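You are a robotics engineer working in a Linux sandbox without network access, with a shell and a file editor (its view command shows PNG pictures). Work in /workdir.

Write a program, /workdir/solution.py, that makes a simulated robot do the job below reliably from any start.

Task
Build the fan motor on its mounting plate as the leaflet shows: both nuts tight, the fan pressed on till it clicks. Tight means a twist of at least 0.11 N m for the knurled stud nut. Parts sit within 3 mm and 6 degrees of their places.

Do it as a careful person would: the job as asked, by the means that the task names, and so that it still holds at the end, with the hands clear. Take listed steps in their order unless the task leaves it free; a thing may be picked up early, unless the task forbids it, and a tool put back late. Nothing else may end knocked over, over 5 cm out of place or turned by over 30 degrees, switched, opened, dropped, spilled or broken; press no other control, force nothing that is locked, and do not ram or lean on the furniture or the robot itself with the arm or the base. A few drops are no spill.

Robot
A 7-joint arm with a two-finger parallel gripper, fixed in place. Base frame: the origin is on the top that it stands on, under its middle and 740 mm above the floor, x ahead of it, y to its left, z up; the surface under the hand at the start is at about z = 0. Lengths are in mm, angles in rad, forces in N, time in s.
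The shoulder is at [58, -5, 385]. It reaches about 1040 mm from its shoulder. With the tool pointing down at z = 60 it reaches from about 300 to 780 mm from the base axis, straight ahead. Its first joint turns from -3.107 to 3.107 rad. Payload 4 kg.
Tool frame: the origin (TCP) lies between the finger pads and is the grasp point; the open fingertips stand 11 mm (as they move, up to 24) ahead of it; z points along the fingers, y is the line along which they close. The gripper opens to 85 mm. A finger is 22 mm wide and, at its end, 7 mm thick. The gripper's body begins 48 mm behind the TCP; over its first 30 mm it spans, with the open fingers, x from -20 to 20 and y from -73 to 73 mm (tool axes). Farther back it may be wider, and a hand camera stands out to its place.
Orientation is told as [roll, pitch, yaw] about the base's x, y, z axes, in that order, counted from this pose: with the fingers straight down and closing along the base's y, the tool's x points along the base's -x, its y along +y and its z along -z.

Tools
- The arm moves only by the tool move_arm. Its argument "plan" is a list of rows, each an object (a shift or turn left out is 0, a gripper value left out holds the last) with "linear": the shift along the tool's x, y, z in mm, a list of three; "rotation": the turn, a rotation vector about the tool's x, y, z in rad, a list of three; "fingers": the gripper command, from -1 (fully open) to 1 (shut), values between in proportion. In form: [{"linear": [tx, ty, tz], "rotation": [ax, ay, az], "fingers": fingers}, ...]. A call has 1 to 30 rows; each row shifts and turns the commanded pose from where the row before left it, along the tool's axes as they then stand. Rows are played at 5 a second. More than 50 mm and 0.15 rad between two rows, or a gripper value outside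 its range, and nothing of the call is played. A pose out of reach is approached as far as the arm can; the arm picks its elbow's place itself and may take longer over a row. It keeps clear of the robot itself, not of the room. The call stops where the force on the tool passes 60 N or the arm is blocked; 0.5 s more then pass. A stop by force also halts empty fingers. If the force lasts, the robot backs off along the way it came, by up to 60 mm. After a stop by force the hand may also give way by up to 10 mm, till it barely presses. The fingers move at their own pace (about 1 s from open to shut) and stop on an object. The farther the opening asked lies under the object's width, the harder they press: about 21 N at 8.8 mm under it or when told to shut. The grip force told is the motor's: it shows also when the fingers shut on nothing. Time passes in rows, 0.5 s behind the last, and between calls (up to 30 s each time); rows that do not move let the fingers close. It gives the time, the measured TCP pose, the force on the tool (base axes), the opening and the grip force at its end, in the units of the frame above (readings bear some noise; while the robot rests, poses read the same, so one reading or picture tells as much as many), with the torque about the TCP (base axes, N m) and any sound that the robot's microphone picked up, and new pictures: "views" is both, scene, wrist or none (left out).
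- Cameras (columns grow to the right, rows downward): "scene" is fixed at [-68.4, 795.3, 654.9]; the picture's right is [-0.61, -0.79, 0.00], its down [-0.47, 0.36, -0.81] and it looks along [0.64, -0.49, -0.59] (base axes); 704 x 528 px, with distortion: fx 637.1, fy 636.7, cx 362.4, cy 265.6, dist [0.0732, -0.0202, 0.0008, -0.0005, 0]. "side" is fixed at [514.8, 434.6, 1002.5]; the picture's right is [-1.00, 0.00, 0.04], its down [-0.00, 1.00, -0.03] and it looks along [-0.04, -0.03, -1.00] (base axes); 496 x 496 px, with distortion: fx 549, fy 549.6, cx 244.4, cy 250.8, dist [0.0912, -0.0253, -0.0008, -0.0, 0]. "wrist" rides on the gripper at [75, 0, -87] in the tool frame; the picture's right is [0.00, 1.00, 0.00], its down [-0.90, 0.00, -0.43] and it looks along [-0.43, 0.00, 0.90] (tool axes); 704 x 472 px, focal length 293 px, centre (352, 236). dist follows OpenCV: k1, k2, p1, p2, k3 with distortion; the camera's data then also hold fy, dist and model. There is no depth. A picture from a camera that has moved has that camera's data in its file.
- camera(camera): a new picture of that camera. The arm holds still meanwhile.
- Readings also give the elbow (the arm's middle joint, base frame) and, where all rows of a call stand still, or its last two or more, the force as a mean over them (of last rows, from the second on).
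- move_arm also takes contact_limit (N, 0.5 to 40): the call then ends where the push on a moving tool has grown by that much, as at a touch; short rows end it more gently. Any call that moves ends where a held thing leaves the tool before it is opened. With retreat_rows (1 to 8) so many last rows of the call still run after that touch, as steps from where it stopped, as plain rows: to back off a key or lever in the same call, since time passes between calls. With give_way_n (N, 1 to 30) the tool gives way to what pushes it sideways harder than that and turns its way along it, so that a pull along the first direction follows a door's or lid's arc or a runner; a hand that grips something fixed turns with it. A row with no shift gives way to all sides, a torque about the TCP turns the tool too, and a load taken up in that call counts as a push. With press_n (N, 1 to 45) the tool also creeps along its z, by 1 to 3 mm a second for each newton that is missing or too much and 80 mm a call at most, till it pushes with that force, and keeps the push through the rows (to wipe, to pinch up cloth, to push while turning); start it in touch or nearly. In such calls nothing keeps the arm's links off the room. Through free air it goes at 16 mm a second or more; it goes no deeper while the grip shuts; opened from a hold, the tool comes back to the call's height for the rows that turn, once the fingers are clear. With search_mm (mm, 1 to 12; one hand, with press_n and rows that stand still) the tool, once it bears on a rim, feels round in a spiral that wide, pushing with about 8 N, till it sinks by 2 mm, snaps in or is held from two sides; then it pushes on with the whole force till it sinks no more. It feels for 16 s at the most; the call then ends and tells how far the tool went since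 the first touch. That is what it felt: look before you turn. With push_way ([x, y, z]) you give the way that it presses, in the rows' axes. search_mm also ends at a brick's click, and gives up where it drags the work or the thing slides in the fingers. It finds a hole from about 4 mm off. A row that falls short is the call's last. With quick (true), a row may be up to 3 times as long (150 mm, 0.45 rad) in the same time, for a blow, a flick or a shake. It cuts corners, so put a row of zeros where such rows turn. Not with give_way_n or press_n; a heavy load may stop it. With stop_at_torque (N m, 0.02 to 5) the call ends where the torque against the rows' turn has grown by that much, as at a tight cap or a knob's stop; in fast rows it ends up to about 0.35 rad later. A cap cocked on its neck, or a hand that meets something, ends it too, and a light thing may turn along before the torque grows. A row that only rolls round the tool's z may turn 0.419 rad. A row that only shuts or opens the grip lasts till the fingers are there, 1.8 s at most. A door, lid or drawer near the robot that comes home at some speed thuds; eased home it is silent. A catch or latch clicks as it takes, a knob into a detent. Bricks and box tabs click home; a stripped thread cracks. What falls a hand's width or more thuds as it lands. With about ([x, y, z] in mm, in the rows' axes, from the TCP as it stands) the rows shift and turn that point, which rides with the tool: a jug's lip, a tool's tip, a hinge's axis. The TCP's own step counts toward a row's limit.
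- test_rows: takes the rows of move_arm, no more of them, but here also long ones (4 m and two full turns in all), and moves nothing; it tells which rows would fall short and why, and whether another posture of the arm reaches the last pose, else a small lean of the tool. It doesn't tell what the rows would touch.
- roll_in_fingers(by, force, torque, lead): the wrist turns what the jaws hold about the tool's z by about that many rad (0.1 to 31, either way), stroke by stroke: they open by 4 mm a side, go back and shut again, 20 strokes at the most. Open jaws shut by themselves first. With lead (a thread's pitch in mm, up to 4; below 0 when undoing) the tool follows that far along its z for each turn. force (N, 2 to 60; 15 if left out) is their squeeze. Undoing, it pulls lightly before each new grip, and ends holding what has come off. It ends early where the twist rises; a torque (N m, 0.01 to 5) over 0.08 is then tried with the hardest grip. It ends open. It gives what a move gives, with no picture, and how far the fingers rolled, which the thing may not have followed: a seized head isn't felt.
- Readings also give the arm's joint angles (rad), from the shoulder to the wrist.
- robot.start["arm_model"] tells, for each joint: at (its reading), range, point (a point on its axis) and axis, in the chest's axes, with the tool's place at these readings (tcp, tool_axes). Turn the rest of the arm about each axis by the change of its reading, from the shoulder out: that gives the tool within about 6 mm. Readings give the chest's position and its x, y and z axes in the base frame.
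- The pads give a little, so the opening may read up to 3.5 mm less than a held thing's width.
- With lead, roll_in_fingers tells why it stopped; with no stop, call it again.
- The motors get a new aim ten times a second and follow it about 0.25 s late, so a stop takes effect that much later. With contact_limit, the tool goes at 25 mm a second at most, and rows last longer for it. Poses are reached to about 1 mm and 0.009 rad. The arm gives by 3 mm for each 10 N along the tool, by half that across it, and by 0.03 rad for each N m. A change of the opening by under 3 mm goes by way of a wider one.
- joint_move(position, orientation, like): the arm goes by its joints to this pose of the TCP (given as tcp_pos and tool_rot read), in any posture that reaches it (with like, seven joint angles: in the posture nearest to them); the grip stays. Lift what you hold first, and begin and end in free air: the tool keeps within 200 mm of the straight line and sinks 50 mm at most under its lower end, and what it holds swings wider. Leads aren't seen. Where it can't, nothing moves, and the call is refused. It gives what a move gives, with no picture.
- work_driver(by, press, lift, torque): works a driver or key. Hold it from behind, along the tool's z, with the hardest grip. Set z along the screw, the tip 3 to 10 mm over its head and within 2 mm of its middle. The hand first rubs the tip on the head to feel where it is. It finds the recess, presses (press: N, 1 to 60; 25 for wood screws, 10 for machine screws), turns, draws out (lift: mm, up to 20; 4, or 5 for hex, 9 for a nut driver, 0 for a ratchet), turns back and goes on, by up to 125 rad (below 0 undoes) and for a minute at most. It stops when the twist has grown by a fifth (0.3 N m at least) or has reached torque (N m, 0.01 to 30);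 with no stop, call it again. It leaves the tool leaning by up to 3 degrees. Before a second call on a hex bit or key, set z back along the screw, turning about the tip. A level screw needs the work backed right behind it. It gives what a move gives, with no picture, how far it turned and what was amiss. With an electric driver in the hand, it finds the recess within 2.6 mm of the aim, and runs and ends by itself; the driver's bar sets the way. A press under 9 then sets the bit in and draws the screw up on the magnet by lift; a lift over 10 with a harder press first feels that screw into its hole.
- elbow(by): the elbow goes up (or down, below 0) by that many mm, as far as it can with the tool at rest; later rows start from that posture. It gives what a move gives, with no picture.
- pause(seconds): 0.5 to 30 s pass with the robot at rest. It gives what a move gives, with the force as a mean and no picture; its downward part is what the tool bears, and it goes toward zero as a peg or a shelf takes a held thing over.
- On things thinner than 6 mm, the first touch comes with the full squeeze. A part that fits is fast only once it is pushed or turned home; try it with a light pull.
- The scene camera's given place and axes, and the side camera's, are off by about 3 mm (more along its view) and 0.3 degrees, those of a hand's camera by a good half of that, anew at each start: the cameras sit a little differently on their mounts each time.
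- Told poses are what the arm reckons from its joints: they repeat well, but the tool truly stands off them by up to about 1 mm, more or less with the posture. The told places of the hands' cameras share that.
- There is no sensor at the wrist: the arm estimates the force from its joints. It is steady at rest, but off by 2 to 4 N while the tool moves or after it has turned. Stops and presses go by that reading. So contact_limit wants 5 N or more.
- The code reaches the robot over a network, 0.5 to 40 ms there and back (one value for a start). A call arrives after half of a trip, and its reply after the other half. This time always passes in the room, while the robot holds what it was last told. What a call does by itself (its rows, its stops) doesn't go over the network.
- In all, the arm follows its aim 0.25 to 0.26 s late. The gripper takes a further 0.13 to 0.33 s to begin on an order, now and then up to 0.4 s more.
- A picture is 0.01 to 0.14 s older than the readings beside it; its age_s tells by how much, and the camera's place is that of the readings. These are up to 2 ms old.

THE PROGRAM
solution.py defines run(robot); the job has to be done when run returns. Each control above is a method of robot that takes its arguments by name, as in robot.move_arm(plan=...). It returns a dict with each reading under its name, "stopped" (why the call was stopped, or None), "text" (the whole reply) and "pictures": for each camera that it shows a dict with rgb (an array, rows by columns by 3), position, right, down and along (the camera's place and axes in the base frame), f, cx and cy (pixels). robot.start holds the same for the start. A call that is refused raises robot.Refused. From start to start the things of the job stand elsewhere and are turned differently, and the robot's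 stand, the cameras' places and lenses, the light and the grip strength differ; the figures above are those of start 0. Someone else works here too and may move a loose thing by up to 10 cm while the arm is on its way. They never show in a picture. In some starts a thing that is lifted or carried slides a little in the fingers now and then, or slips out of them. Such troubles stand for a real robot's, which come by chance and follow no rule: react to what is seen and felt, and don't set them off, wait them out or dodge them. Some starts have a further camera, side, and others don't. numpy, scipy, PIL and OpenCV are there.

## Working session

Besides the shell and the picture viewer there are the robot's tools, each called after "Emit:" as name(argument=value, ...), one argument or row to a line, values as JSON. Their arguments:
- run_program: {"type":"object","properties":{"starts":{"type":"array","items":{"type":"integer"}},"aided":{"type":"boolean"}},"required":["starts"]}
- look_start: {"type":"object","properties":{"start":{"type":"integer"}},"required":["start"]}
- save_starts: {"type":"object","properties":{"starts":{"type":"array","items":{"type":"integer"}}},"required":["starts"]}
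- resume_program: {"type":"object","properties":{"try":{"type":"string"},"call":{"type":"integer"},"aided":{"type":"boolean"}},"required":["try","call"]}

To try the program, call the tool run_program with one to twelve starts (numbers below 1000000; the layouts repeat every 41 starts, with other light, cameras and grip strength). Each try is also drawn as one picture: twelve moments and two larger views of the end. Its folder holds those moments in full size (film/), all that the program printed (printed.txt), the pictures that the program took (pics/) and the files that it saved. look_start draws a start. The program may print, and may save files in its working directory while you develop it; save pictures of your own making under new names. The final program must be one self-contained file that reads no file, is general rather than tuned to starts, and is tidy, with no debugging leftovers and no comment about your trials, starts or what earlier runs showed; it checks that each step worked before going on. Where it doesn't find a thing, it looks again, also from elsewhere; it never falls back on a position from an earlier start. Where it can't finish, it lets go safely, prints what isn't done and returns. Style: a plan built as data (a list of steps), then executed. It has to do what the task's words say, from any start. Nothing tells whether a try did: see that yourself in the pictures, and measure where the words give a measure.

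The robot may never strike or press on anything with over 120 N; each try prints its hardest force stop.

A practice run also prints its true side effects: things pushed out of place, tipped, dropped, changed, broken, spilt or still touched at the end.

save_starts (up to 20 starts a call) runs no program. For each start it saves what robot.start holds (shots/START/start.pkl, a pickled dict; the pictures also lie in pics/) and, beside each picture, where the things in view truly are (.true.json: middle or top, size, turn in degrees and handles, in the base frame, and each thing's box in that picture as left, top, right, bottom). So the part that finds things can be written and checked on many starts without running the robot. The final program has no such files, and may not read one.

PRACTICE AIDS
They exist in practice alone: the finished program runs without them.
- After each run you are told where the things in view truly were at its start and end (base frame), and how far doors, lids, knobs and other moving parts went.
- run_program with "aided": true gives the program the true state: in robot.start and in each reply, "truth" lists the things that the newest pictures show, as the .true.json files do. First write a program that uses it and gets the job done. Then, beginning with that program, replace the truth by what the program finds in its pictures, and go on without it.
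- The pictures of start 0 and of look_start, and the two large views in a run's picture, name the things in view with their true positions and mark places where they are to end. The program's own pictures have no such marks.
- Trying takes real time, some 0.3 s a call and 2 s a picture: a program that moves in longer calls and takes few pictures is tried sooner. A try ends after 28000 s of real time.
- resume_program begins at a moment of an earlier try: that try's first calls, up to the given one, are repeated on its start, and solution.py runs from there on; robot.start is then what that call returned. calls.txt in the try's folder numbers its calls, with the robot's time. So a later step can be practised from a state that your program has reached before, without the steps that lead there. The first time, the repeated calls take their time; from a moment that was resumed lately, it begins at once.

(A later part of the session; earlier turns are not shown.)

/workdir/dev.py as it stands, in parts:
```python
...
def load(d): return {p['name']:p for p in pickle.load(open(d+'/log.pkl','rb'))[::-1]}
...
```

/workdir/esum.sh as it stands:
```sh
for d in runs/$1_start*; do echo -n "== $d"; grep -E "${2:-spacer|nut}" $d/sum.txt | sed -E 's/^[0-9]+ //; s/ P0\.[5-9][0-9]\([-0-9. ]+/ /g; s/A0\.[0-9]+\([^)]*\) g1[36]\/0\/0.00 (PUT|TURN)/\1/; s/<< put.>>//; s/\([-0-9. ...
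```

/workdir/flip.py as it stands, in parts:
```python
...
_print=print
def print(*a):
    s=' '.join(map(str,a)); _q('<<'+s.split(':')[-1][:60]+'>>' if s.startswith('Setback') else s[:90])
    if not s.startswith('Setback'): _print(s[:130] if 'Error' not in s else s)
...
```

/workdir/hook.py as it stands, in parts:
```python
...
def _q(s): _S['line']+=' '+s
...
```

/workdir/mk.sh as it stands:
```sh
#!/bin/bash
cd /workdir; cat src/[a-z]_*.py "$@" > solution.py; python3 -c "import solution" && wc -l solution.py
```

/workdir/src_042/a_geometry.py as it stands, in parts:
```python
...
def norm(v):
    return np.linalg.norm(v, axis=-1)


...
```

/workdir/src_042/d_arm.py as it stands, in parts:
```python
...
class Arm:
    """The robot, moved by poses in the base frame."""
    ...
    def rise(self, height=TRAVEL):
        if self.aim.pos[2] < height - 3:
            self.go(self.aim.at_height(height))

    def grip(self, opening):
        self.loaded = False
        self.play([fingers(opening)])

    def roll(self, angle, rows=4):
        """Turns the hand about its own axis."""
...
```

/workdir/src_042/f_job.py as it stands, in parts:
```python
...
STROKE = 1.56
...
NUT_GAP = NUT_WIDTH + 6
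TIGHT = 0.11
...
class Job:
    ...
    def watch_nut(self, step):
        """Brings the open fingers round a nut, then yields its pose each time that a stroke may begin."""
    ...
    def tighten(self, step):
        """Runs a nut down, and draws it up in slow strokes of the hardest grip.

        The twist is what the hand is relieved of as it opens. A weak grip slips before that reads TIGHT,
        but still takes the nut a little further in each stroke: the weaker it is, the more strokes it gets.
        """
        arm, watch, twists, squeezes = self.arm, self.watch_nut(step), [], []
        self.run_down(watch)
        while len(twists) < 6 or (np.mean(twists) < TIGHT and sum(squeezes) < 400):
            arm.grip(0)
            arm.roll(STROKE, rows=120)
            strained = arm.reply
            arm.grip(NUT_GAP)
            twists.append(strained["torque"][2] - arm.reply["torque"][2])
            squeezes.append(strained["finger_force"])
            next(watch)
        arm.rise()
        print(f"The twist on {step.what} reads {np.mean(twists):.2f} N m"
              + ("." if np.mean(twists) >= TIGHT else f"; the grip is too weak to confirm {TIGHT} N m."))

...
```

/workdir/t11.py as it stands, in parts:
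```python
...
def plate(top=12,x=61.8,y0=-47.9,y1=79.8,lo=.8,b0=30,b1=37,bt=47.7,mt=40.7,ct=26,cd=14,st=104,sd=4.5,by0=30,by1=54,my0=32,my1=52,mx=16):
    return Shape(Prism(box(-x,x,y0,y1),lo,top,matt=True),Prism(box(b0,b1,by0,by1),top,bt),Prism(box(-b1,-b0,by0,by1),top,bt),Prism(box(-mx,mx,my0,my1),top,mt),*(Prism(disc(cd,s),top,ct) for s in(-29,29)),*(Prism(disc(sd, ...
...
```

View /workdir/v/m.png

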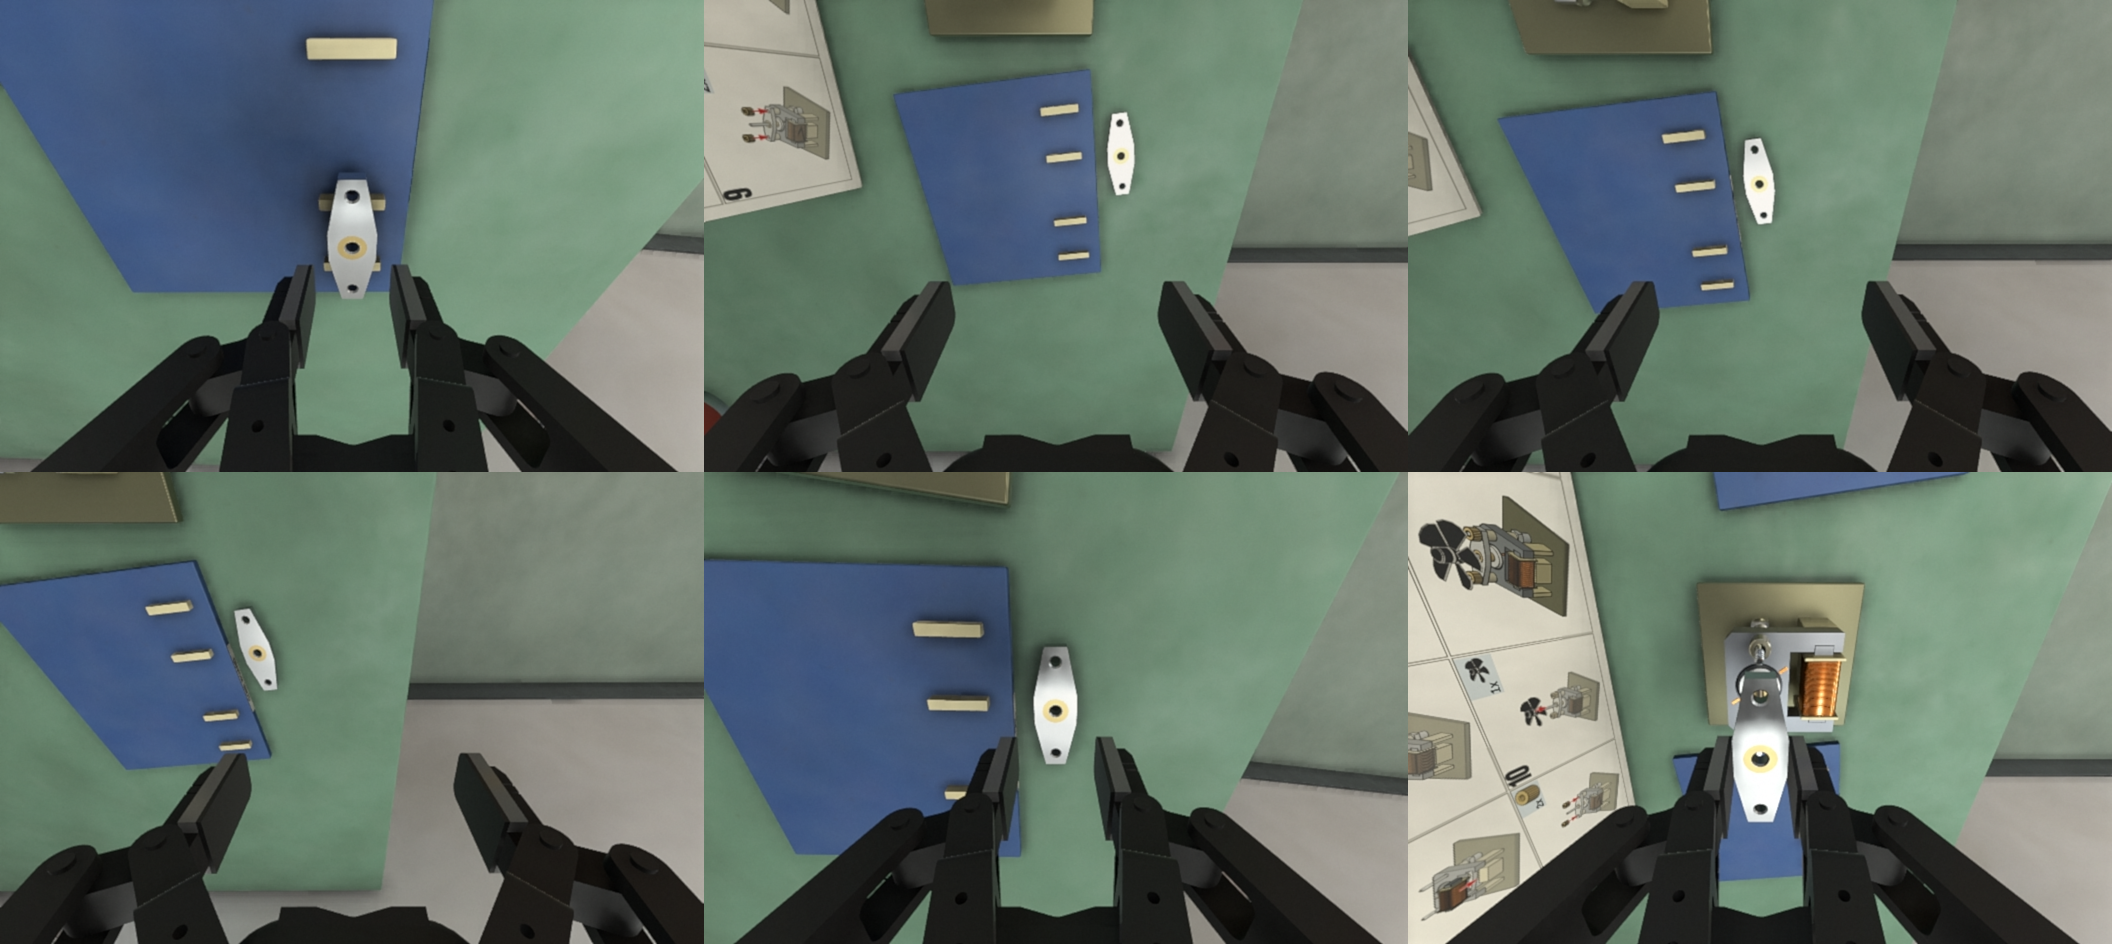

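```bash
cd /workdir && python3 - <<'E'
def sub(f,a,b):
    s=open(f).read(); assert s.count(a)==1,(f,a,s.count(a)); open(f,'w').write(s.replace(a,b))
sub('src/f_job.py','''        print(f"The twist on {step.what} reads {np.mean(twists):.2f} N m"
              + ("." if np.mean(twists) >= TIGHT else f"; the grip is too weak to confirm {TIGHT} N m."))''',
'''        print(f"The fingers slip on {step.what} at a twist that reads {np.mean(twists):.3f} N m"
              + ("." if np.mean(twists) >= TIGHT else f", so {TIGHT} N m is not confirmed."))''')
E
cat > weak.py <<'E'

_W=dict(on=False,pinch=6.)
_grip=Arm.grip
def _wgrip(s,o):
    if _W['on'] and o==0:
        _grip(s,16-_W['pinch']); F=s.reply['finger_force']; _W['F'].append(F); _W['pinch']*=np.sqrt(20.5/max(F,8))
    else: _grip(s,o)
Arm.grip=_wgrip
_tight=Job.tighten
def _wtight(j,step):
    _W.update(on=True,F=[]); _tight(j,step); _W['on']=False; arm=j.arm; T=[]
    _q('CHECK'); w=j.watch_nut(step); next(w)
    yaw=lambda:[t['yaw'] for t in _S['truth'] if 'nut' in t['name'] and norm(np.subtract(t['centre'],j.bench.plate(step.seat)))<15]
    y0=yaw()
    for k in range(12):
        arm.grip(0); arm.roll(STROKE); a=arm.reply; arm.grip(NUT_GAP); T.append(a['torque'][2]-arm.reply['torque'][2]); next(w)
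        if k==0: y1=yaw()
    _print('weak F %.1f max %.1f; check F %.0f twist %.3f+-%.3f yaw'%(np.mean(_W['F'][-20:]),np.max(_W['F'][-34:]),a['finger_force'],np.mean(T),np.std(T)/12**.5),y0,y1,yaw()); arm.rise()
Job.tighten=_wtight
_FLIP=1
PLAN=PLAN[:-3]
E
./mk.sh hook.py flip.py weak.py
```

```text
1458 solution.py
```

Emit:
run_program(
  starts=[76,79,81,77,72],
  aided=true,
)

```text
start 76: the program ran to its end; ended at 1793 s after 943 calls; force stops 0; side effects: none; picture: runs/043_start76/film.png
truly, at the start (base frame, mm): bearing bracket middle [729.0, 371.0, 19.0], turned -174.0 degrees; bearing bracket middle [626.0, 360.0, 19.0], turned -174.0 degrees; stud spacer middle [358.0, 303.0, 15.0], turned -173.0 degrees; stud spacer middle [317.0, 298.0, 15.0], turned -173.0 degrees; stud spacer middle [352.0, 349.0, 15.0], turned -173.0 degrees; stud spacer middle [311.0, 344.0, 15.0], turned -173.0 degrees; laminated motor frame middle [737.0, 282.0, 17.0], turned -174.0 degrees; field coil middle [638.0, 270.0, 24.0], turned -168.0 degrees; rotor middle [208.0, 394.0, 63.0], turned -173.0 degrees; knurled stud nut middle [335.0, 408.0, 14.0], turned -173.0 degrees; knurled stud nut middle [283.0, 401.0, 14.0], turned -173.0 degrees; fan middle [226.0, 307.0, 21.0], turned -173.0 degrees; rotor board middle [272.0, 347.0, 12.0], turned -173.0 degrees
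truly, at the end (base frame, mm): bearing bracket middle [490.0, 305.0, 84.0], turned 180.0 degrees; bearing bracket middle [490.0, 304.0, 30.0], turned 180.0 degrees; stud spacer middle [518.0, 304.0, 41.0], turned -173.0 degrees; stud spacer middle [519.0, 304.0, 73.0], turned -172.0 degrees; stud spacer middle [461.0, 305.0, 41.0], turned -173.0 degrees; stud spacer middle [461.0, 305.0, 73.0], turned -174.0 degrees; laminated motor frame middle [490.0, 320.0, 57.0], turned 180.0 degrees; field coil middle [490.0, 346.0, 57.0], turned 180.0 degrees; rotor middle [490.0, 304.0, 73.0], turned -170.0 degrees; knurled stud nut middle [519.0, 304.0, 94.0], turned 115.0 degrees; knurled stud nut middle [461.0, 304.0, 99.0], turned 138.0 degrees; fan middle [226.0, 307.0, 21.0], turned -173.0 degrees; motor mounting plate middle [490.0, 320.0, 52.0], turned 180.0 degrees; motor leaflet middle [462.0, 76.0, 133.0], turned 178.0 degrees; rotor board middle [272.0, 347.0, 12.0], turned -173.0 degrees; core board middle [687.0, 311.0, 8.0], turned -174.0 degrees
The fingers slip on the first nut at a twist that reads 0.061 N m, so 0.11 N m is not confirmed.
weak F 20.6 max 23.9; check F 41 twist 0.094+-0.033 yaw [119.0] [119.0] [115.0]
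The motor is built: both nuts are drawn up and the fan has clicked on.

start 79: the program ran to its end; ended at 2093 s after 1087 calls; force stops 0; side effects: none; picture: runs/043_start79/film.png
truly, at the start (base frame, mm): bearing bracket middle [707.0, 382.0, 19.0], turned -166.0 degrees; bearing bracket middle [606.0, 357.0, 19.0], turned -166.0 degrees; stud spacer middle [306.0, 274.0, 15.0], turned -178.0 degrees; stud spacer middle [264.0, 273.0, 15.0], turned -178.0 degrees; stud spacer middle [304.0, 321.0, 15.0], turned -178.0 degrees; stud spacer middle [262.0, 320.0, 15.0], turned -178.0 degrees; laminated motor frame middle [727.0, 294.0, 17.0], turned -166.0 degrees; field coil middle [630.0, 269.0, 24.0], turned -160.0 degrees; rotor middle [164.0, 378.0, 63.0], turned -178.0 degrees; knurled stud nut middle [292.0, 381.0, 14.0], turned -178.0 degrees; knurled stud nut middle [240.0, 379.0, 14.0], turned -178.0 degrees; fan middle [175.0, 291.0, 21.0], turned -178.0 degrees; motor mounting plate middle [440.0, 320.0, 52.0], turned -180.0 degrees; motor leaflet middle [460.0, 64.0, 133.0], turned -174.0 degrees; core board middle [670.0, 315.0, 8.0], turned -166.0 degrees; rotor board middle [224.0, 326.0, 12.0], turned -178.0 degrees
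truly, at the end (base frame, mm): bearing bracket middle [440.0, 304.0, 84.0], turned 179.0 degrees; bearing bracket middle [440.0, 304.0, 30.0], turned 179.0 degrees; stud spacer middle [411.0, 305.0, 41.0], turned -179.0 degrees; stud spacer middle [410.0, 305.0, 73.0], turned -177.0 degrees; stud spacer middle [469.0, 304.0, 41.0], turned -179.0 degrees; stud spacer middle [468.0, 304.0, 73.0], turned -179.0 degrees; laminated motor frame middle [440.0, 320.0, 57.0], turned 179.0 degrees; field coil middle [440.0, 346.0, 57.0], turned 179.0 degrees; rotor middle [440.0, 304.0, 73.0], turned -178.0 degrees; knurled stud nut middle [469.0, 304.0, 94.0], turned 31.0 degrees; knurled stud nut middle [411.0, 304.0, 99.0], turned 66.0 degrees; fan middle [175.0, 291.0, 21.0], turned -178.0 degrees; motor mounting plate middle [440.0, 320.0, 52.0], turned 179.0 degrees; motor leaflet middle [460.0, 64.0, 133.0], turned -174.0 degrees; rotor board middle [224.0, 326.0, 12.0], turned -178.0 degrees; core board middle [670.0, 315.0, 8.0], turned -166.0 degrees
The fingers slip on the first nut at a twist that reads 0.061 N m, so 0.11 N m is not confirmed.
weak F 20.6 max 26.0; check F 41 twist 0.046+-0.016 yaw [35.0] [34.0] [31.0]
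The motor is built: both nuts are drawn up and the fan has clicked on.

start 81: the program ran to its end; ended at 2103 s after 1329 calls; force stops 0; side effects: motor nut is still touched; picture: runs/043_start81/film.png
truly, at the start (base frame, mm): bearing bracket middle [749.0, 368.0, 19.0], turned 160.0 degrees; bearing bracket middle [651.0, 404.0, 19.0], turned 160.0 degrees; stud spacer middle [310.0, 306.0, 15.0], turned -168.0 degrees; stud spacer middle [269.0, 298.0, 15.0], turned -168.0 degrees; stud spacer middle [300.0, 352.0, 15.0], turned -168.0 degrees; stud spacer middle [259.0, 344.0, 15.0], turned -168.0 degrees; laminated motor frame middle [716.0, 284.0, 17.0], turned 160.0 degrees; field coil middle [622.0, 318.0, 24.0], turned 166.0 degrees; rotor middle [152.0, 384.0, 63.0], turned -168.0 degrees; knurled stud nut middle [278.0, 409.0, 14.0], turned -168.0 degrees; knurled stud nut middle [227.0, 398.0, 14.0], turned -168.0 degrees; fan middle [178.0, 300.0, 21.0], turned -168.0 degrees; motor leaflet middle [436.0, 78.0, 133.0], turned -179.0 degrees; motor mounting plate middle [440.0, 320.0, 52.0], turned 180.0 degrees; core board middle [681.0, 333.0, 8.0], turned 160.0 degrees
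truly, at the end (base frame, mm): bearing bracket middle [440.0, 304.0, 84.0], turned 180.0 degrees; bearing bracket middle [440.0, 304.0, 30.0], turned 179.0 degrees; stud spacer middle [468.0, 304.0, 41.0], turned -169.0 degrees; stud spacer middle [469.0, 303.0, 73.0], turned -168.0 degrees; stud spacer middle [411.0, 304.0, 41.0], turned -169.0 degrees; stud spacer middle [411.0, 304.0, 73.0], turned -169.0 degrees; laminated motor frame middle [440.0, 320.0, 57.0], turned 179.0 degrees; field coil middle [440.0, 346.0, 57.0], turned 180.0 degrees; rotor middle [440.0, 304.0, 73.0], turned -171.0 degrees; knurled stud nut middle [469.0, 304.0, 94.0], turned 85.0 degrees; knurled stud nut middle [411.0, 305.0, 369.0], turned 180.0 degrees; fan middle [178.0, 300.0, 21.0], turned -168.0 degrees; motor leaflet middle [436.0, 78.0, 133.0], turned -179.0 degrees; motor mounting plate middle [440.0, 320.0, 52.0], turned 180.0 degrees; rotor board middle [220.0, 343.0, 12.0], turned -168.0 degrees
The fingers slip on the first nut at a twist that reads 0.072 N m, so 0.11 N m is not confirmed.
weak F 20.3 max 24.4; check F 41 twist 0.133+-0.011 yaw [89.0] [89.0] [85.0]
Stopped, as every attempt went wrong. Not done: mount the second nut.

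start 77: the program ran to its end; ended at 2396 s after 1462 calls; force stops 0; side effects: motor nut is still touched; picture: runs/043_start77/film.png
truly, at the start (base frame, mm): bearing bracket middle [707.0, 384.0, 19.0], turned -177.0 degrees; bearing bracket middle [603.0, 379.0, 19.0], turned -177.0 degrees; stud spacer middle [290.0, 276.0, 15.0], turned 172.0 degrees; stud spacer middle [249.0, 282.0, 15.0], turned 172.0 degrees; stud spacer middle [297.0, 323.0, 15.0], turned 172.0 degrees; stud spacer middle [255.0, 329.0, 15.0], turned 172.0 degrees; laminated motor frame middle [709.0, 294.0, 17.0], turned -177.0 degrees; field coil middle [609.0, 288.0, 24.0], turned -171.0 degrees; rotor middle [169.0, 403.0, 63.0], turned 172.0 degrees; knurled stud nut middle [295.0, 384.0, 14.0], turned 172.0 degrees; knurled stud nut middle [244.0, 391.0, 14.0], turned 172.0 degrees; fan middle [164.0, 315.0, 21.0], turned 172.0 degrees; motor mounting plate middle [440.0, 320.0, 52.0], turned -180.0 degrees; motor leaflet middle [457.0, 52.0, 133.0], turned 175.0 degrees; rotor board middle [219.0, 342.0, 12.0], turned 172.0 degrees; core board middle [658.0, 326.0, 8.0], turned -177.0 degrees
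truly, at the end (base frame, mm): bearing bracket middle [440.0, 303.0, 84.0], turned 179.0 degrees; bearing bracket middle [440.0, 303.0, 30.0], turned 179.0 degrees; stud spacer middle [411.0, 304.0, 41.0], turned 171.0 degrees; stud spacer middle [411.0, 304.0, 73.0], turned 170.0 degrees; stud spacer middle [469.0, 302.0, 41.0], turned 171.0 degrees; stud spacer middle [469.0, 303.0, 73.0], turned 170.0 degrees; laminated motor frame middle [441.0, 319.0, 57.0], turned 179.0 degrees; field coil middle [442.0, 345.0, 57.0], turned 179.0 degrees; rotor middle [440.0, 303.0, 73.0], turned 170.0 degrees; knurled stud nut middle [469.0, 302.0, 94.0], turned -153.0 degrees; knurled stud nut middle [411.0, 304.0, 367.0], turned -179.0 degrees; fan middle [164.0, 315.0, 21.0], turned 172.0 degrees; motor mounting plate middle [441.0, 319.0, 52.0], turned 179.0 degrees; motor leaflet middle [457.0, 52.0, 133.0], turned 175.0 degrees; rotor board middle [219.0, 342.0, 12.0], turned 172.0 degrees
The fingers slip on the first nut at a twist that reads 0.057 N m, so 0.11 N m is not confirmed.
weak F 20.9 max 24.8; check F 25 twist -0.035+-0.025 yaw [-152.0] [-152.0] [-153.0]
Stopped, as every attempt went wrong. Not done: mount the second nut.

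start 72: the program ran to its end; ended at 2157 s after 1136 calls; force stops 0; side effects: none; picture: runs/043_start72/film.png
truly, at the start (base frame, mm): bearing bracket middle [686.0, 386.0, 19.0], turned 175.0 degrees; bearing bracket middle [583.0, 396.0, 19.0], turned 175.0 degrees; stud spacer middle [295.0, 255.0, 15.0], turned 171.0 degrees; stud spacer middle [253.0, 261.0, 15.0], turned 171.0 degrees; stud spacer middle [302.0, 301.0, 15.0], turned 171.0 degrees; stud spacer middle [261.0, 308.0, 15.0], turned 171.0 degrees; laminated motor frame middle [676.0, 297.0, 17.0], turned 175.0 degrees; field coil middle [576.0, 305.0, 24.0], turned -179.0 degrees; rotor middle [175.0, 384.0, 63.0], turned 171.0 degrees; knurled stud nut middle [301.0, 362.0, 14.0], turned 171.0 degrees; knurled stud nut middle [250.0, 370.0, 14.0], turned 171.0 degrees; fan middle [169.0, 296.0, 21.0], turned 171.0 degrees; rotor board middle [224.0, 322.0, 12.0], turned 171.0 degrees
truly, at the end (base frame, mm): bearing bracket middle [440.0, 304.0, 84.0], turned 180.0 degrees; bearing bracket middle [440.0, 304.0, 30.0], turned 180.0 degrees; stud spacer middle [411.0, 304.0, 41.0], turned 171.0 degrees; stud spacer middle [411.0, 305.0, 73.0], turned 171.0 degrees; stud spacer middle [469.0, 304.0, 41.0], turned 171.0 degrees; stud spacer middle [469.0, 304.0, 73.0], turned 170.0 degrees; laminated motor frame middle [440.0, 320.0, 57.0], turned 180.0 degrees; field coil middle [441.0, 346.0, 57.0], turned 180.0 degrees; rotor middle [440.0, 304.0, 73.0], turned -69.0 degrees; knurled stud nut middle [469.0, 304.0, 94.0], turned -21.0 degrees; knurled stud nut middle [411.0, 304.0, 99.0], turned 8.0 degrees; fan middle [169.0, 296.0, 21.0], turned 171.0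 degrees; motor mounting plate middle [440.0, 320.0, 52.0], turned 180.0 degrees; motor leaflet middle [456.0, 95.0, 133.0], turned 176.0 degrees; rotor board middle [224.0, 322.0, 12.0], turned 171.0 degrees; core board middle [629.0, 335.0, 8.0], turned 175.0 degrees
The fingers slip on the first nut at a twist that reads 0.069 N m, so 0.11 N m is not confirmed.
weak F 20.8 max 24.8; check F 40 twist 0.080+-0.009 yaw [-18.0] [-18.0] [-21.0]
The motor is built: both nuts are drawn up and the fan has clicked on.
```

```bash
cd /workdir
for s in 76 79 81 77 72; do echo "== $s"; grep -E "nut" runs/043_start$s/sum.txt | sed -E 's/\([-0-9. ]+\)//g; s/ P0\.[5-9][0-9]\([-0-9. ]+/ /g; s/([0-9]{2}\.[0-9])[0-9]\/[0-9]+\///g' | cut -c1-420 | awk '{k=$0; sub(/^[0-9]+ /,"",k); if(k!=p) print; p=k}'; done; ./mk.sh
```

```text
== 76
441 9nut A0.90 g16/0/0.00 TURN DOWN A0.98 g16/0/0.90 DOWN short11.7 A0.01X A0.94 g16/0/0.00 H0.89s-1.1 F1  z94.0
602 10nut_tighten /71/165 170 174 176 179 -178 -172 149 147 145 141 139 137 135 133 132 130 128 127 126 124 124 122 122 121 120 119 119 The fingers slip on the first nut at a twist that reads 0.061 N m, so 0.11 N m is not conf CHECK /70/119 119 118 118 118 117 117 117 116 116 116 115 115
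1629 11nut A0.91 g16/0/0.00 TURN DOWN A0.98 g16/0/0.90 DOWN short8.1 A0.00X A0.94 g16/0/0.00 H0.84s-0.8 F1  z93.8 The motor is built: both nuts are drawn up and the fan has clicked on.
== 79
389 9nut A0.87 g16/0/0.00 TURN DOWN A0.92 g16/0/0.90 DOWN short12.7 A0.82T89 g16/0/0.90 short3.1 H0.37s0.0 F0  TURN DOWN A0.91 g16/0/0.90 DOWN short10.5 A0.80T89 g16/0/0.90 << it had to be turned over.>>
678 9nut short3.1 H0.76s-0.1 F0  z93.5
724 10nut_tighten /62/76 78 82 85 88 91 95 60 58 56 54 52 50 49 47 45 44 43 42 41 40 39 38 37 37 36 36 35 The fingers slip on the first nut at a twist that reads 0.061 N m, so 0.11 N m is not conf CHECK /68/35 34 34 34 33 33 33 33 32 32 32 32 31
1744 11nut A0.87 g16/0/0.00 TURN DOWN A0.92 g16/0/0.90 DOWN short10.1 A0.86T89 g16/0/0.90 H0.35s0.0 F0  TURN DOWN A0.90 g16/0/0.90 DOWN short8.7 A0.84T89 g16/0/0.90 << it had to be turned over.>>
2042 11nut H0.36s0.0 F1  z93.1 The motor is built: both nuts are drawn up and the fan has clicked on.
== 81
394 9nut A0.89 g16/0/0.00 TURN DOWN A0.94 g16/0/0.90 DOWN short11.4 A0.00X A0.93 g16/0/0.00 H0.77s-0.1 F1  z92.4
549 10nut_tighten /67/133 135 139 142 145 147 148 118 115 112 110 108 106 105 103 102 100 99 98 97 96 94 93 92 92 91 90 89 The fingers slip on the first nut at a twist that reads 0.072 N m, so 0.11 N m is not conf CHECK /71/89 89 88 88 88 87 87 87 86 86 85 85 85
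1572 11nut A0.92 g16/0/0.00 TURN DOWN A0.94 g16/0/0.90 DOWN short5.0 A0.81T89 g16/0/0.90 short4.2 H0.67s0.2 F0  TURN DOWN << it found no way there; nothing moved.>>
1740 11nut H0.60s-0.2 F0  TURN DOWN << it found no way there; nothing moved.>>
1779 11nut H0.58s0.3 F0  TURN DOWN << it found no way there; nothing moved.>>
1819 11nut H0.60s0.3 F0  TURN DOWN << it found no way there; nothing moved.>>
1858 11nut H0.61s-0.3 F0  TURN DOWN << it found no way there; nothing moved.>>
1898 11nut H0.62s0.1 F0  TURN DOWN << it found no way there; nothing moved.>>
1937 11nut H0.57s0.4 SEARCH F0  TURN DOWN << it found no way there; nothing moved.>>
1983 11nut H0.58s0.2 F0  TURN DOWN << it found no way there; nothing moved.>>
2023 11nut H0.57s-0.2 F0  TURN DOWN << it found no way there; nothing moved.>>
2063 11nut H0.60s0.3 F0  TURN DOWN << it found no way there; nothing moved.>> Stopped, as every attempt went wrong. Not done: mount the second nut. DOWN << it found no way there; nothing moved.>> DOWN << it found no way there; nothing moved.>> DOWN << it found no way there; nothing moved.>>
== 77
394 9nut A0.90 g16/0/0.00 TURN DOWN A0.97 g16/0/0.90 DOWN short11.1 A0.77T89 g16/0/0.90 short4.3 H0.67s0.2 F0  TURN DOWN A0.93 g16/0/0.90 DOWN short5.8 A0.75T89 g16/0/0.90 << it had to be turned over.>>
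683 9nut H0.60s0.3 SEARCH F1  z93.0
736 10nut_tighten /66/-106 -101 -98 -94 -91 -87 -83 -116 -120 -124 -126 -129 -131 -133 -135 -137 -139 -140 -142 -143 -144 -145 -146 -147 -148 -149 -150 -150 -152 The fingers slip on the first nut at a twist that reads 0.057 N m, so 0.11 N m is not conf CHECK /69/-152 -152 -152 -152 -152 -152 -152 -152 -152 -153 -153 -153 -153
1840 11nut UNW A0.87 g16/0/0.00 TURN DOWN A0.96 g16/0/0.90 DOWN short5.5 A0.78T89 g16/0/0.90 short3.8 H0.58s0.4 F0  TURN DOWN << it found no way there; nothing moved.>>
2027 11nut H0.63s-0.3 F0  TURN DOWN << it found no way there; nothing moved.>>
2069 11nut H0.63s0.2 F0  TURN DOWN << it found no way there; nothing moved.>>
2110 11nut H0.66s0.1 F0  TURN DOWN << it found no way there; nothing moved.>>
2150 11nut H0.64s0.0 F0  TURN DOWN << it found no way there; nothing moved.>>
2190 11nut H0.62s-0.1 F0  TURN DOWN << it found no way there; nothing moved.>>
2231 11nut H0.64s0.3 F0  TURN DOWN << it found no way there; nothing moved.>>
2271 11nut H0.66s0.3 F0  TURN DOWN << it found no way there; nothing moved.>>
2312 11nut H0.65s0.6 F0  TURN DOWN << it found no way there; nothing moved.>>
2354 11nut H0.63s-0.0 F0  TURN DOWN << it found no way there; nothing moved.>> Stopped, as every attempt went wrong. Not done: mount the second nut. DOWN << it found no way there; nothing moved.>> DOWN << it found no way there; nothing moved.>> DOWN << it found no way there; nothing moved.>>
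== 72
461 9nut A0.90 g16/0/0.00 TURN DOWN A0.95 g16/0/0.90 DOWN short11.5 A0.82T89 g16/0/0.90 short4.0 H0.40s0.0 F0  TURN DOWN A0.96 g16/0/0.90 DOWN short10.8 A0.86T89 g16/0/0.90 << it had to be turned over.>>
752 9nut short4.1 H0.38s0.0 F0  z93.5
798 10nut_tighten /68/33 36 39 40 43 45 48 14 12 9 7 4 2 -1 -2 -4 -5 -7 -8 -10 -11 -12 -13 -14 -15 -15 -16 -17 -18 The fingers slip on the first nut at a twist that reads 0.069 N m, so 0.11 N m is not conf CHECK /68/-18 -18 -18 -19 -19 -19 -20 -20 -20 -20 -21 -21 -21
1848 11nut A0.91 g16/0/0.00 TURN DOWN A0.95 g16/0/0.90 DOWN << it slipped out of the fingers.>>
1910 11nut A0.91 g16/0/0.00 H0.77s-0.6 F0  TURN DOWN A0.96 g16/0/0.90 DOWN short9.0 A0.84T89 g16/0/0.90 << it had to be turned over.>>
2104 11nut H0.62s0.2 F1  z93.6 The motor is built: both nuts are drawn up and the fan has clicked on.
1339 solution.py
```

```bash
cd /workdir && grep -c leant runs/043*/trace.txt; for s in 81 77; do echo "== $s"; a=$(grep -n "===== 11nut" runs/043_start$s/trace.txt | sed -n 2p | cut -d: -f1); sed -n "$((a-34)),+40p" runs/043_start$s/trace.txt | grep -v " pic " | sed -E 's/ e \[[^]]*\] F \[[^]]*\] \[[^]]*\]//' | cut -c1-200; done; sed -n '/def go/,/def feel/p;/def unwind/,$p' src/d_arm.py
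```

```text
runs/043_start72/trace.txt:0
runs/043_start76/trace.txt:0
runs/043_start77/trace.txt:0
runs/043_start79/trace.txt:0
runs/043_start81/trace.txt:0
== 81
863 1687.1 5  [426.5, 461.6, 67.2] [0.005, 0.902, 2.864] w 25.9 0.1 el 534 [ 0.1 -2.  -1.   0.6] 
866 1688.8 4  [426.6, 461.5, 67.3] [0.006, 0.901, 2.864] w 25.9 0.1 el 534 [ 0.1 -2.  -1.   0.6] 
867 1691.1 9 {'contact_limit': 10} [427.2, 461.7, 26.3] [0.005, 0.902, 2.862] w 25.9 0.1 el 499 [ 0.1 -2.  -0.9  0.6] 
868 1692.4 1  [427.1, 461.7, 26.4] [0.005, 0.902, 2.862] w 15.5 42.0 el 499 [ 0.1 -2.  -0.9  0.6] 
869 1694.1 6  [426.5, 461.9, 52.3] [0.005, 0.9, 2.862] w 15.5 41.9 el 521 [ 0.1 -2.  -1.   0.6] 
871 1695.6 5  [427.1, 461.8, 165.9] [0.005, 0.9, 2.862] w 15.5 41.7 el 607 [ 0.  -2.1 -1.1  0.8] 
885 1702.6 27  [413.9, 322.7, 156.5] [0.002, -0.67, -1.759] w 15.5 41.9 el 466 [-1.2 -2.  -2.   3.1] 
886 1703.4 0 {'by': 200} [413.9, 322.6, 156.4] [0.002, -0.67, -1.761] w 15.5 41.7 el 466 [-1.2 -2.  -2.   3.1] ['out of reach, approached as far as the arm can: row 1']
887 1704.5 3  [414.3, 322.6, 135.0] [0.002, -0.668, -1.761] w 15.5 41.9 el 454 [-1.1 -2.  -2.   3.1] 
889 1705.9 3  [414.2, 322.4, 130.3] [0.002, -0.668, -1.752] w 15.5 42.2 el 451 [-1.1 -2.  -2.   3.1] 
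890 1707.0 3  [414.7, 322.7, 127.7] [0.002, -0.668, -1.752] w 15.5 41.4 el 449 [-1.1 -2.  -2.   3.1] 
891 1707.7 1 {'contact_limit': 10} [414.4, 322.7, 124.0] [0.002, -0.668, -1.75] w 15.5 41.7 el 447 [-1.1 -2.  -2.   3.1] 
892 1709.6 7  [414.5, 322.5, 116.9] [0.002, -0.668, -1.75] w 15.5 41.9 el 444 [-1.1 -2.  -1.9  3.1] 
893 1710.7 3 {'contact_limit': 10} [414.6, 322.4, 114.4] [0.001, -0.669, -1.753] w 15.5 41.8 el 442 [-1.1 -2.  -1.9  3.1] 
894 1711.5 1  [414.6, 322.4, 114.4] [0.001, -0.669, -1.753] w 15.5 41.6 el 442 [-1.1 -2.  -1.9  3.1] 
895 1712.9 1  [414.7, 322.4, 114.4] [0.001, -0.669, -1.753] w 20.5 0.0 el 442 [-1.1 -2.  -1.9  3.1] 
896 1714.0 3  [414.8, 322.6, 134.3] [0.001, -0.669, -1.753] w 20.9 0.1 el 455 [-1.1 -2.  -2.   3.1] 
898 1715.1 3  [414.9, 323.0, 165.1] [0.001, -0.667, -1.753] w 20.9 0.0 el 467 [-1.2 -2.  -2.   3.1] 
900 1721.2 28  [411.5, 304.2, 165.0] [-0.002, -0.001, 2.358] w 21.6 0.1 el 646 [-0.9 -2.3 -1.   0.9] 
901 1723.6 0 {'by': 200} [411.2, 304.5, 165.1] [0.0, -0.003, 2.356] w 21.6 0.1 el 713 [-0.1 -3.  -0.7  1.5] ['out of reach, approached as far as the arm can: row 1']
903 1726.3 10 {'contact_limit': 10} [408.7, 303.1, 119.0] [0.002, 0.005, 2.347] w 21.6 0.1 el 679 [-0.4 -2.7 -0.6  1.2] 
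904 1727.4 3  [408.6, 303.3, 119.0] [0.002, 0.005, 2.349] w 21.6 0.2 el 681 [-0.4 -2.7 -0.6  1.2] 
906 1731.8 19  [409.2, 302.9, 119.3] [0.002, 0.002, -2.377] w 21.6 0.1 el 644 [-0.8 -2.3 -0.8  2.5] 
908 1732.8 2 {'contact_limit': 10} [409.3, 303.0, 115.1] [0.002, 0.002, -2.377] w 21.6 0.0 el 642 [-0.7 -2.3 -0.8  2.5] 
909 1734.1 1  [409.0, 303.1, 115.2] [0.002, 0.0, -2.377] w 15.8 41.7 el 642 [-0.7 -2.3 -0.8  2.5] 
910 1735.6 5  [408.9, 303.0, 140.0] [0.002, 0.002, -2.377] w 15.8 41.6 el 657 [-0.8 -2.3 -0.8  2.5] 
912 1736.7 3  [408.9, 303.3, 166.9] [0.004, 0.002, -2.377] w 15.8 42.3 el 669 [-0.8 -2.4 -0.9  2.5] 
914 1738.1 4  [408.8, 303.7, 260.4] [0.002, 0.0, -2.377] w 15.8 41.9 el 708 [-0.9 -2.5 -1.1  2.6] 
916 1739.6 5  [408.7, 304.3, 389.9] [0.004, 0.0, -2.377] w 15.8 41.6 el 727 [-1.2 -2.6 -1.5  2.7] 
===== 11nut_mount
930 1743.4 11  [408.8, 302.7, 166.3] [0.0, -0.003, -1.505] w 15.8 42.0 el 525 [-1.4 -1.9 -1.4  3.1] 
931 1744.5 3  [408.9, 303.2, 145.1] [0.0, -0.003, -1.506] w 15.8 41.9 el 513 [-1.4 -1.8 -1.4  3. ] 
933 1745.9 3  [409.9, 302.4, 140.1] [0.0, -0.003, -1.506] w 15.8 41.6 el 511 [-1.4 -1.8 -1.4  3. ] 
934 1747.0 3  [410.3, 303.2, 136.8] [0.0, -0.003, -1.506] w 15.8 41.4 el 508 [-1.4 -1.8 -1.4  3. ] 
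935 1747.7 1 {'contact_limit': 10} [409.8, 303.4, 133.4] [0.0, -0.003, -1.506] w 15.8 42.1 el 507 [-1.4 -1.8 -1.3  3. ] 
== 77
997 1974.3 5  [427.4, 460.2, 66.2] [0.0, 0.904, 2.864] w 26.0 0.0 el 534 [ 0.1 -2.  -1.   0.6] 
1000 1975.9 4  [427.4, 460.1, 66.4] [0.0, 0.902, 2.864] w 26.0 0.1 el 534 [ 0.1 -2.  -1.   0.6] 
1001 1978.2 9 {'contact_limit': 10} [427.6, 460.0, 26.5] [0.002, 0.904, 2.864] w 26.0 0.0 el 500 [ 0.1 -2.  -1.   0.6] 
1002 1979.6 1  [427.6, 459.9, 26.4] [0.001, 0.904, 2.873] w 16.0 24.9 el 501 [ 0.1 -2.  -0.9  0.6] 
1003 1981.1 5  [427.3, 459.7, 51.3] [0.001, 0.902, 2.873] w 16.0 24.9 el 522 [ 0.  -2.  -1.   0.6] 
1005 1982.7 5  [427.8, 460.1, 164.9] [-0.002, 0.9, 2.864] w 16.0 24.5 el 609 [ 0.  -2.  -1.   0.8] 
1019 1989.7 27  [413.7, 322.1, 156.8] [0.0, -0.667, -1.773] w 16.0 24.8 el 472 [-1.1 -2.  -2.   3.1] 
1020 1990.5 0 {'by': 200} [414.0, 322.3, 157.2] [0.002, -0.667, -1.773] w 16.0 25.1 el 472 [-1.1 -2.  -2.   3.1] ['out of reach, approached as far as the arm can: row 1']
1021 1991.7 3  [413.8, 321.9, 134.7] [0.002, -0.667, -1.773] w 16.0 25.2 el 460 [-1.1 -2.  -2.   3.1] 
1023 1993.2 3  [415.1, 321.5, 130.6] [0.0, -0.667, -1.764] w 16.0 25.0 el 457 [-1.1 -2.  -1.9  3.1] 
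1024 1994.3 3  [415.2, 321.6, 127.6] [0.0, -0.667, -1.764] w 16.0 25.0 el 456 [-1.1 -2.  -1.9  3.1] 
1025 1995.0 1 {'contact_limit': 10} [415.4, 321.9, 124.0] [0.0, -0.667, -1.764] w 16.0 24.8 el 453 [-1.1 -2.  -1.9  3.1] 
1026 1997.0 7  [415.1, 322.1, 116.9] [0.002, -0.667, -1.766] w 16.0 25.5 el 449 [-1.1 -2.  -1.9  3.1] 
1027 1998.3 4 {'contact_limit': 10} [414.8, 321.6, 114.1] [0.0, -0.667, -1.765] w 16.0 24.5 el 447 [-1.1 -2.  -1.9  3.1] 
1028 1999.0 1  [414.8, 321.6, 114.2] [0.0, -0.667, -1.765] w 16.0 24.5 el 447 [-1.1 -2.  -1.9  3.1] 
1029 2000.5 1  [414.8, 321.8, 114.3] [0.002, -0.667, -1.769] w 20.8 0.0 el 447 [-1.1 -2.  -1.9  3.1] 
1030 2001.6 3  [414.7, 321.9, 133.8] [0.002, -0.665, -1.77] w 20.8 0.2 el 460 [-1.1 -2.  -1.9  3.1] 
1032 2002.8 3  [415.0, 321.7, 165.3] [0.002, -0.665, -1.77] w 20.8 0.1 el 474 [-1.2 -2.  -2.   3.1] 
1034 2008.9 28  [412.0, 303.7, 164.5] [0.0, -0.002, 2.337] w 22.0 0.1 el 641 [-1.  -2.2 -1.   0.9] 
1035 2011.0 0 {'by': 200} [411.4, 303.8, 164.6] [0.002, -0.002, 2.335] w 22.0 0.2 el 707 [-0.3 -2.8 -0.7  1.3] ['out of reach, approached as far as the arm can: row 1']
1037 2013.9 10 {'contact_limit': 10} [409.5, 303.9, 118.6] [0.002, -0.002, 2.337] w 22.0 0.0 el 678 [-0.4 -2.7 -0.6  1.2] 
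1038 2015.0 3  [409.7, 303.9, 118.8] [0.002, -0.002, 2.337] w 22.0 0.1 el 679 [-0.4 -2.7 -0.6  1.2] 
1040 2019.4 19  [410.0, 304.0, 119.1] [0.004, -0.002, -2.389] w 22.0 0.1 el 642 [-0.8 -2.3 -0.8  2.4] 
1042 2020.5 2 {'contact_limit': 10} [409.8, 303.9, 115.1] [0.004, -0.002, -2.389] w 22.0 0.1 el 639 [-0.8 -2.3 -0.8  2.4] 
1043 2021.6 1  [410.0, 303.6, 115.0] [0.006, -0.002, -2.389] w 16.0 24.7 el 639 [-0.8 -2.3 -0.8  2.4] 
1044 2023.3 6  [409.7, 303.3, 140.1] [0.004, -0.002, -2.389] w 16.0 25.2 el 653 [-0.8 -2.3 -0.9  2.5] 
1046 2024.5 3  [409.9, 302.9, 166.9] [0.004, -0.002, -2.389] w 16.0 25.4 el 664 [-0.8 -2.4 -0.9  2.5] 
1048 2025.8 4  [410.0, 303.2, 260.7] [0.004, -0.002, -2.389] w 16.0 25.0 el 706 [-0.9 -2.5 -1.1  2.6] 
1050 2027.4 5  [410.0, 304.3, 389.5] [0.004, -0.002, -2.389] w 16.0 24.7 el 731 [-1.1 -2.6 -1.5  2.7] 
===== 11nut_mount
1064 2031.3 11  [409.9, 303.6, 166.5] [-0.002, -0.002, -1.52] w 16.0 24.8 el 534 [-1.4 -1.9 -1.4  3.1] 
1065 2032.6 3  [409.9, 303.5, 143.9] [-0.002, -0.003, -1.52] w 16.0 24.9 el 523 [-1.4 -1.9 -1.3  3. ] 
1067 2034.0 3  [410.2, 303.7, 139.4] [-0.002, -0.003, -1.52] w 16.0 24.9 el 520 [-1.4 -1.9 -1.3  3. ] 
1068 2035.1 3  [410.8, 303.6, 136.8] [-0.002, -0.003, -1.52] w 16.0 24.8 el 519 [-1.4 -1.8 -1.3  3. ] 
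1069 2035.8 1 {'contact_limit': 10} [410.5, 303.7, 133.5] [-0.002, -0.003, -1.52] w 16.0 24.6 el 517 [-1.4 -1.8 -1.3  3. ] 
    def go(self, target, opening=None):
        """Moves through free air, and learns from what is left of the way."""
        wrist_bent_back = self.reply["joint angles"][5] < 0
        if wrist_bent_back and target.pos[2] > CLEAR + 15 and not self.can_reach(target):
            self.unwind()
        swings = norm(target.rot[:, 2] - self.aim.rot[:, 2]) > 0.4
        stopped = self.move(target, opening=opening)
        if swings and not stopped:
            self.reply = self.robot.elbow(by=200)
        if not stopped and norm(self.tool.pos - target.pos) > 3:
            self.aim = self.tool
            stopped = self.move(target, contact_limit=2 * TOUCH)
        if stopped or norm(self.tool.pos - target.pos) > 6:
            raise Setback("the arm was held up on its way")
        self.aim = Pose(self.aim.pos + 0.4 * (self.tool.pos - self.aim.pos),
                        turn(rotvec(self.tool.rot @ self.aim.rot.T), 0.15) @ self.aim.rot)

    def feel(self, target, pace):
    def unwind(self):
        """Brings the arm, high over the work, into the posture that it works in."""
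        for _ in range(20):
            if self.aim.pos[2] < 380:
                self.move(self.aim.at_height(390))
        self.reply = self.robot.joint_move(position=[*self.home[:2].tolist(), 380], orientation=[0, 0, -np.pi / 2],
                                           like=[0.3, 0.5, -0.56, 1.4, 0.28, 1.24, 0.67])
        self.aim, self.cramped = self.tool, False
```

```bash
cd /workdir && python3 - <<'E'
import pickle,glob,numpy as np
np.set_printoptions(precision=2,suppress=True,linewidth=200)
fs=sorted(glob.glob('shots/*/start.pkl'))
s=pickle.load(open(fs[0],'rb')); print([j['range'] for j in s['arm_model']['joints']] if 'joints' in s['arm_model'] else s['arm_model'])
J=np.array([pickle.load(open(f,'rb'))['joint angles'] for f in fs]); print(len(J),J.min(0),J.max(0))
E
grep -h "'position'" runs/04[013]*/trace.txt runs/036*/trace.txt -B1 | grep -v "^--" | sed -E "s/ e \[[^]]*\] F \[[^]]*\] \[[^]]*\]//; s/\{'position[^}]*\}/JM/" | awk '$1>20' | cut -c1-150 | head -40
```

```text
{'at': [-0.31311, 0.61523, -0.89448, 1.41441, 0.48084, 1.33814, 2.54068], 'range': [[-3.05433, 3.05433], [-2.19911, 2.19911], [-3.05433, 3.05433], [0.03491, 2.53073], [-3.05433, 3.05433], [-2.04204, 2.04204], [-3.05433, 3.05433]], 'point': [[60.0, 0.0, -128.3], [58.3, -5.1, 0.0], [171.9, -48.6, 171.8], [284.8, -80.9, 346.5], [449.5, 38.7, 301.6], [534.5, 97.1, 277.2], [534.6, 97.3, 109.8]], 'axis': [[0.0, 0.0, 1.0], [0.308, 0.9514, 0.0], [-0.549, 0.1778, -0.8167], [-0.4132, 0.7917, 0.4501], [-0.8032, -0.5497, 0.2295], [-0.5648, 0.8253, 0.0], [-0.0009, -0.0006, 1.0]], 'slides': [False, False, False, False, False, False, False], 'tcp': [534.7, 97.4, -32.3], 'tool_axes': [[-1.0, 0.0007, -0.0009], [0.0007, 1.0, 0.0006], [0.0009, 0.0006, -1.0]]}
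60 [-0.8   0.31 -1.34  1.39 -0.84  0.85 -2.65] [1.45 0.84 1.45 1.94 0.71 1.52 2.64]
457 630.6 3  [460.8, 291.0, 385.1] [-0.017, 0.017, 2.936] w 27.0 0.1 el 550 [ 2.   1.9 -2.1 -3.1] ['out of reach, approached as far as the arm can: ro
458 643.2 0 JM [468.0, 337.5, 380.3] [-0.002, 0.0, -1.569] w 27.0 0.2 el 737 [-0.4  0.2  1.4  0.7] 
426 627.1 3  [445.8, 365.3, 385.2] [0.152, -0.77, -1.581] w 15.8 41.8 el 570 [ 1.  -0.1  2.1  1.1] ['out of reach, approached as far as the arm can: r
427 632.2 0 JM [422.7, 354.2, 379.5] [-0.002, 0.0, -1.569] w 15.8 41.8 el 744 [-0.6  0.3  1.4  0.6] 
452 663.7 3  [445.4, 363.7, 386.8] [0.138, -0.773, -1.569] w 15.8 41.5 el 585 [0.8 0.  2.1 1. ] 
453 667.9 0 JM [421.9, 354.1, 380.1] [0.0, 0.0, -1.569] w 15.8 41.3 el 745 [-0.5  0.3  1.4  0.6] 
475 695.2 3  [445.9, 364.1, 383.7] [0.15, -0.768, -1.588] w 15.8 41.4 el 576 [ 1.  -0.1  2.   1.1] ['out of reach, approached as far as the arm can: r
476 699.8 0 JM [422.1, 354.1, 379.9] [0.002, -0.005, -1.574] w 15.8 42.3 el 743 [-0.5  0.3  1.4  0.6] 
500 729.5 3  [447.6, 368.4, 381.2] [0.133, -0.768, -1.562] w 15.8 41.8 el 576 [ 0.9 -0.1  2.1  1. ] ['out of reach, approached as far as the arm can: 
501 733.8 0 JM [421.5, 354.4, 379.8] [0.0, -0.002, -1.569] w 15.8 41.9 el 744 [-0.5  0.3  1.4  0.6] 
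525 762.4 3  [447.5, 365.6, 383.4] [0.138, -0.768, -1.564] w 15.8 42.0 el 587 [0.7 0.1 2.  1. ] ['out of reach, approached as far as the arm can: row 
526 766.4 0 JM [422.5, 354.1, 379.2] [-0.005, 0.001, -1.573] w 15.8 41.8 el 744 [-0.6  0.3  1.4  0.6] 
550 794.9 3  [447.9, 367.7, 387.1] [0.157, -0.766, -1.58] w 15.8 41.7 el 584 [0.8 0.  2.1 1. ] 
551 799.0 0 JM [422.4, 354.2, 380.0] [-0.004, 0.001, -1.573] w 15.8 41.7 el 743 [-0.6  0.3  1.4  0.6] 
575 827.5 3  [448.1, 367.8, 383.5] [0.145, -0.772, -1.569] w 15.8 42.1 el 577 [ 0.9 -0.   2.1  1. ] ['out of reach, approached as far as the arm can: 
576 831.8 0 JM [421.9, 354.1, 379.5] [0.0, 0.002, -1.571] w 15.8 42.0 el 745 [-0.6  0.3  1.4  0.6] 
601 861.2 3  [447.5, 366.1, 387.3] [0.145, -0.772, -1.564] w 15.8 42.0 el 586 [0.8 0.  2.1 1. ] 
602 865.3 0 JM [421.9, 353.6, 380.1] [0.002, 0.0, -1.567] w 15.8 41.9 el 745 [-0.6  0.3  1.4  0.6] 
626 894.1 3  [447.1, 366.0, 386.9] [0.139, -0.77, -1.562] w 15.8 41.7 el 585 [0.8 0.  2.1 1. ] 
627 898.3 0 JM [422.0, 354.8, 380.1] [0.0, -0.002, -1.567] w 15.8 42.0 el 744 [-0.6  0.3  1.4  0.6] 
650 926.1 3  [447.4, 366.4, 389.0] [0.15, -0.764, -1.569] w 15.8 42.0 el 588 [0.8 0.  2.  1. ] 
651 930.2 0 JM [422.2, 354.5, 380.1] [0.0, 0.003, -1.571] w 15.8 41.2 el 745 [-0.5  0.3  1.4  0.6] 
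676 959.8 3  [446.7, 363.1, 387.4] [0.134, -0.775, -1.558] w 15.8 41.8 el 586 [0.8 0.  2.1 1. ] 
677 963.9 0 JM [422.3, 354.3, 379.9] [0.0, -0.003, -1.573] w 15.8 41.8 el 744 [-0.6  0.3  1.4  0.6] 
927 1842.8 9  [468.7, 302.2, 390.4] [-0.002, -0.002, -2.387] w 22.0 0.1 el 705 [-1.1 -2.5 -1.5  2.8] 
928 1860.0 0 JM [416.3, 346.7, 379.4] [0.003, 0.0, -1.571] w 22.0 0.0 el 751 [-0.5  0.3  1.4  0.6] 
642 866.3 7  [357.4, 352.2, 214.1] [0.058, 0.429, -1.276] w 84.8 0.0 el 323 [-2.1 -1.6 -1.7  3.1] ['out of reach, approached as far as the arm can: ro
643 879.2 0 JM [416.4, 346.4, 379.8] [0.0, 0.005, -1.572] w 84.8 0.0 el 748 [-0.6  0.3  1.4  0.6] ['the upper arm leant on something, up to 15 N', 'ha
```

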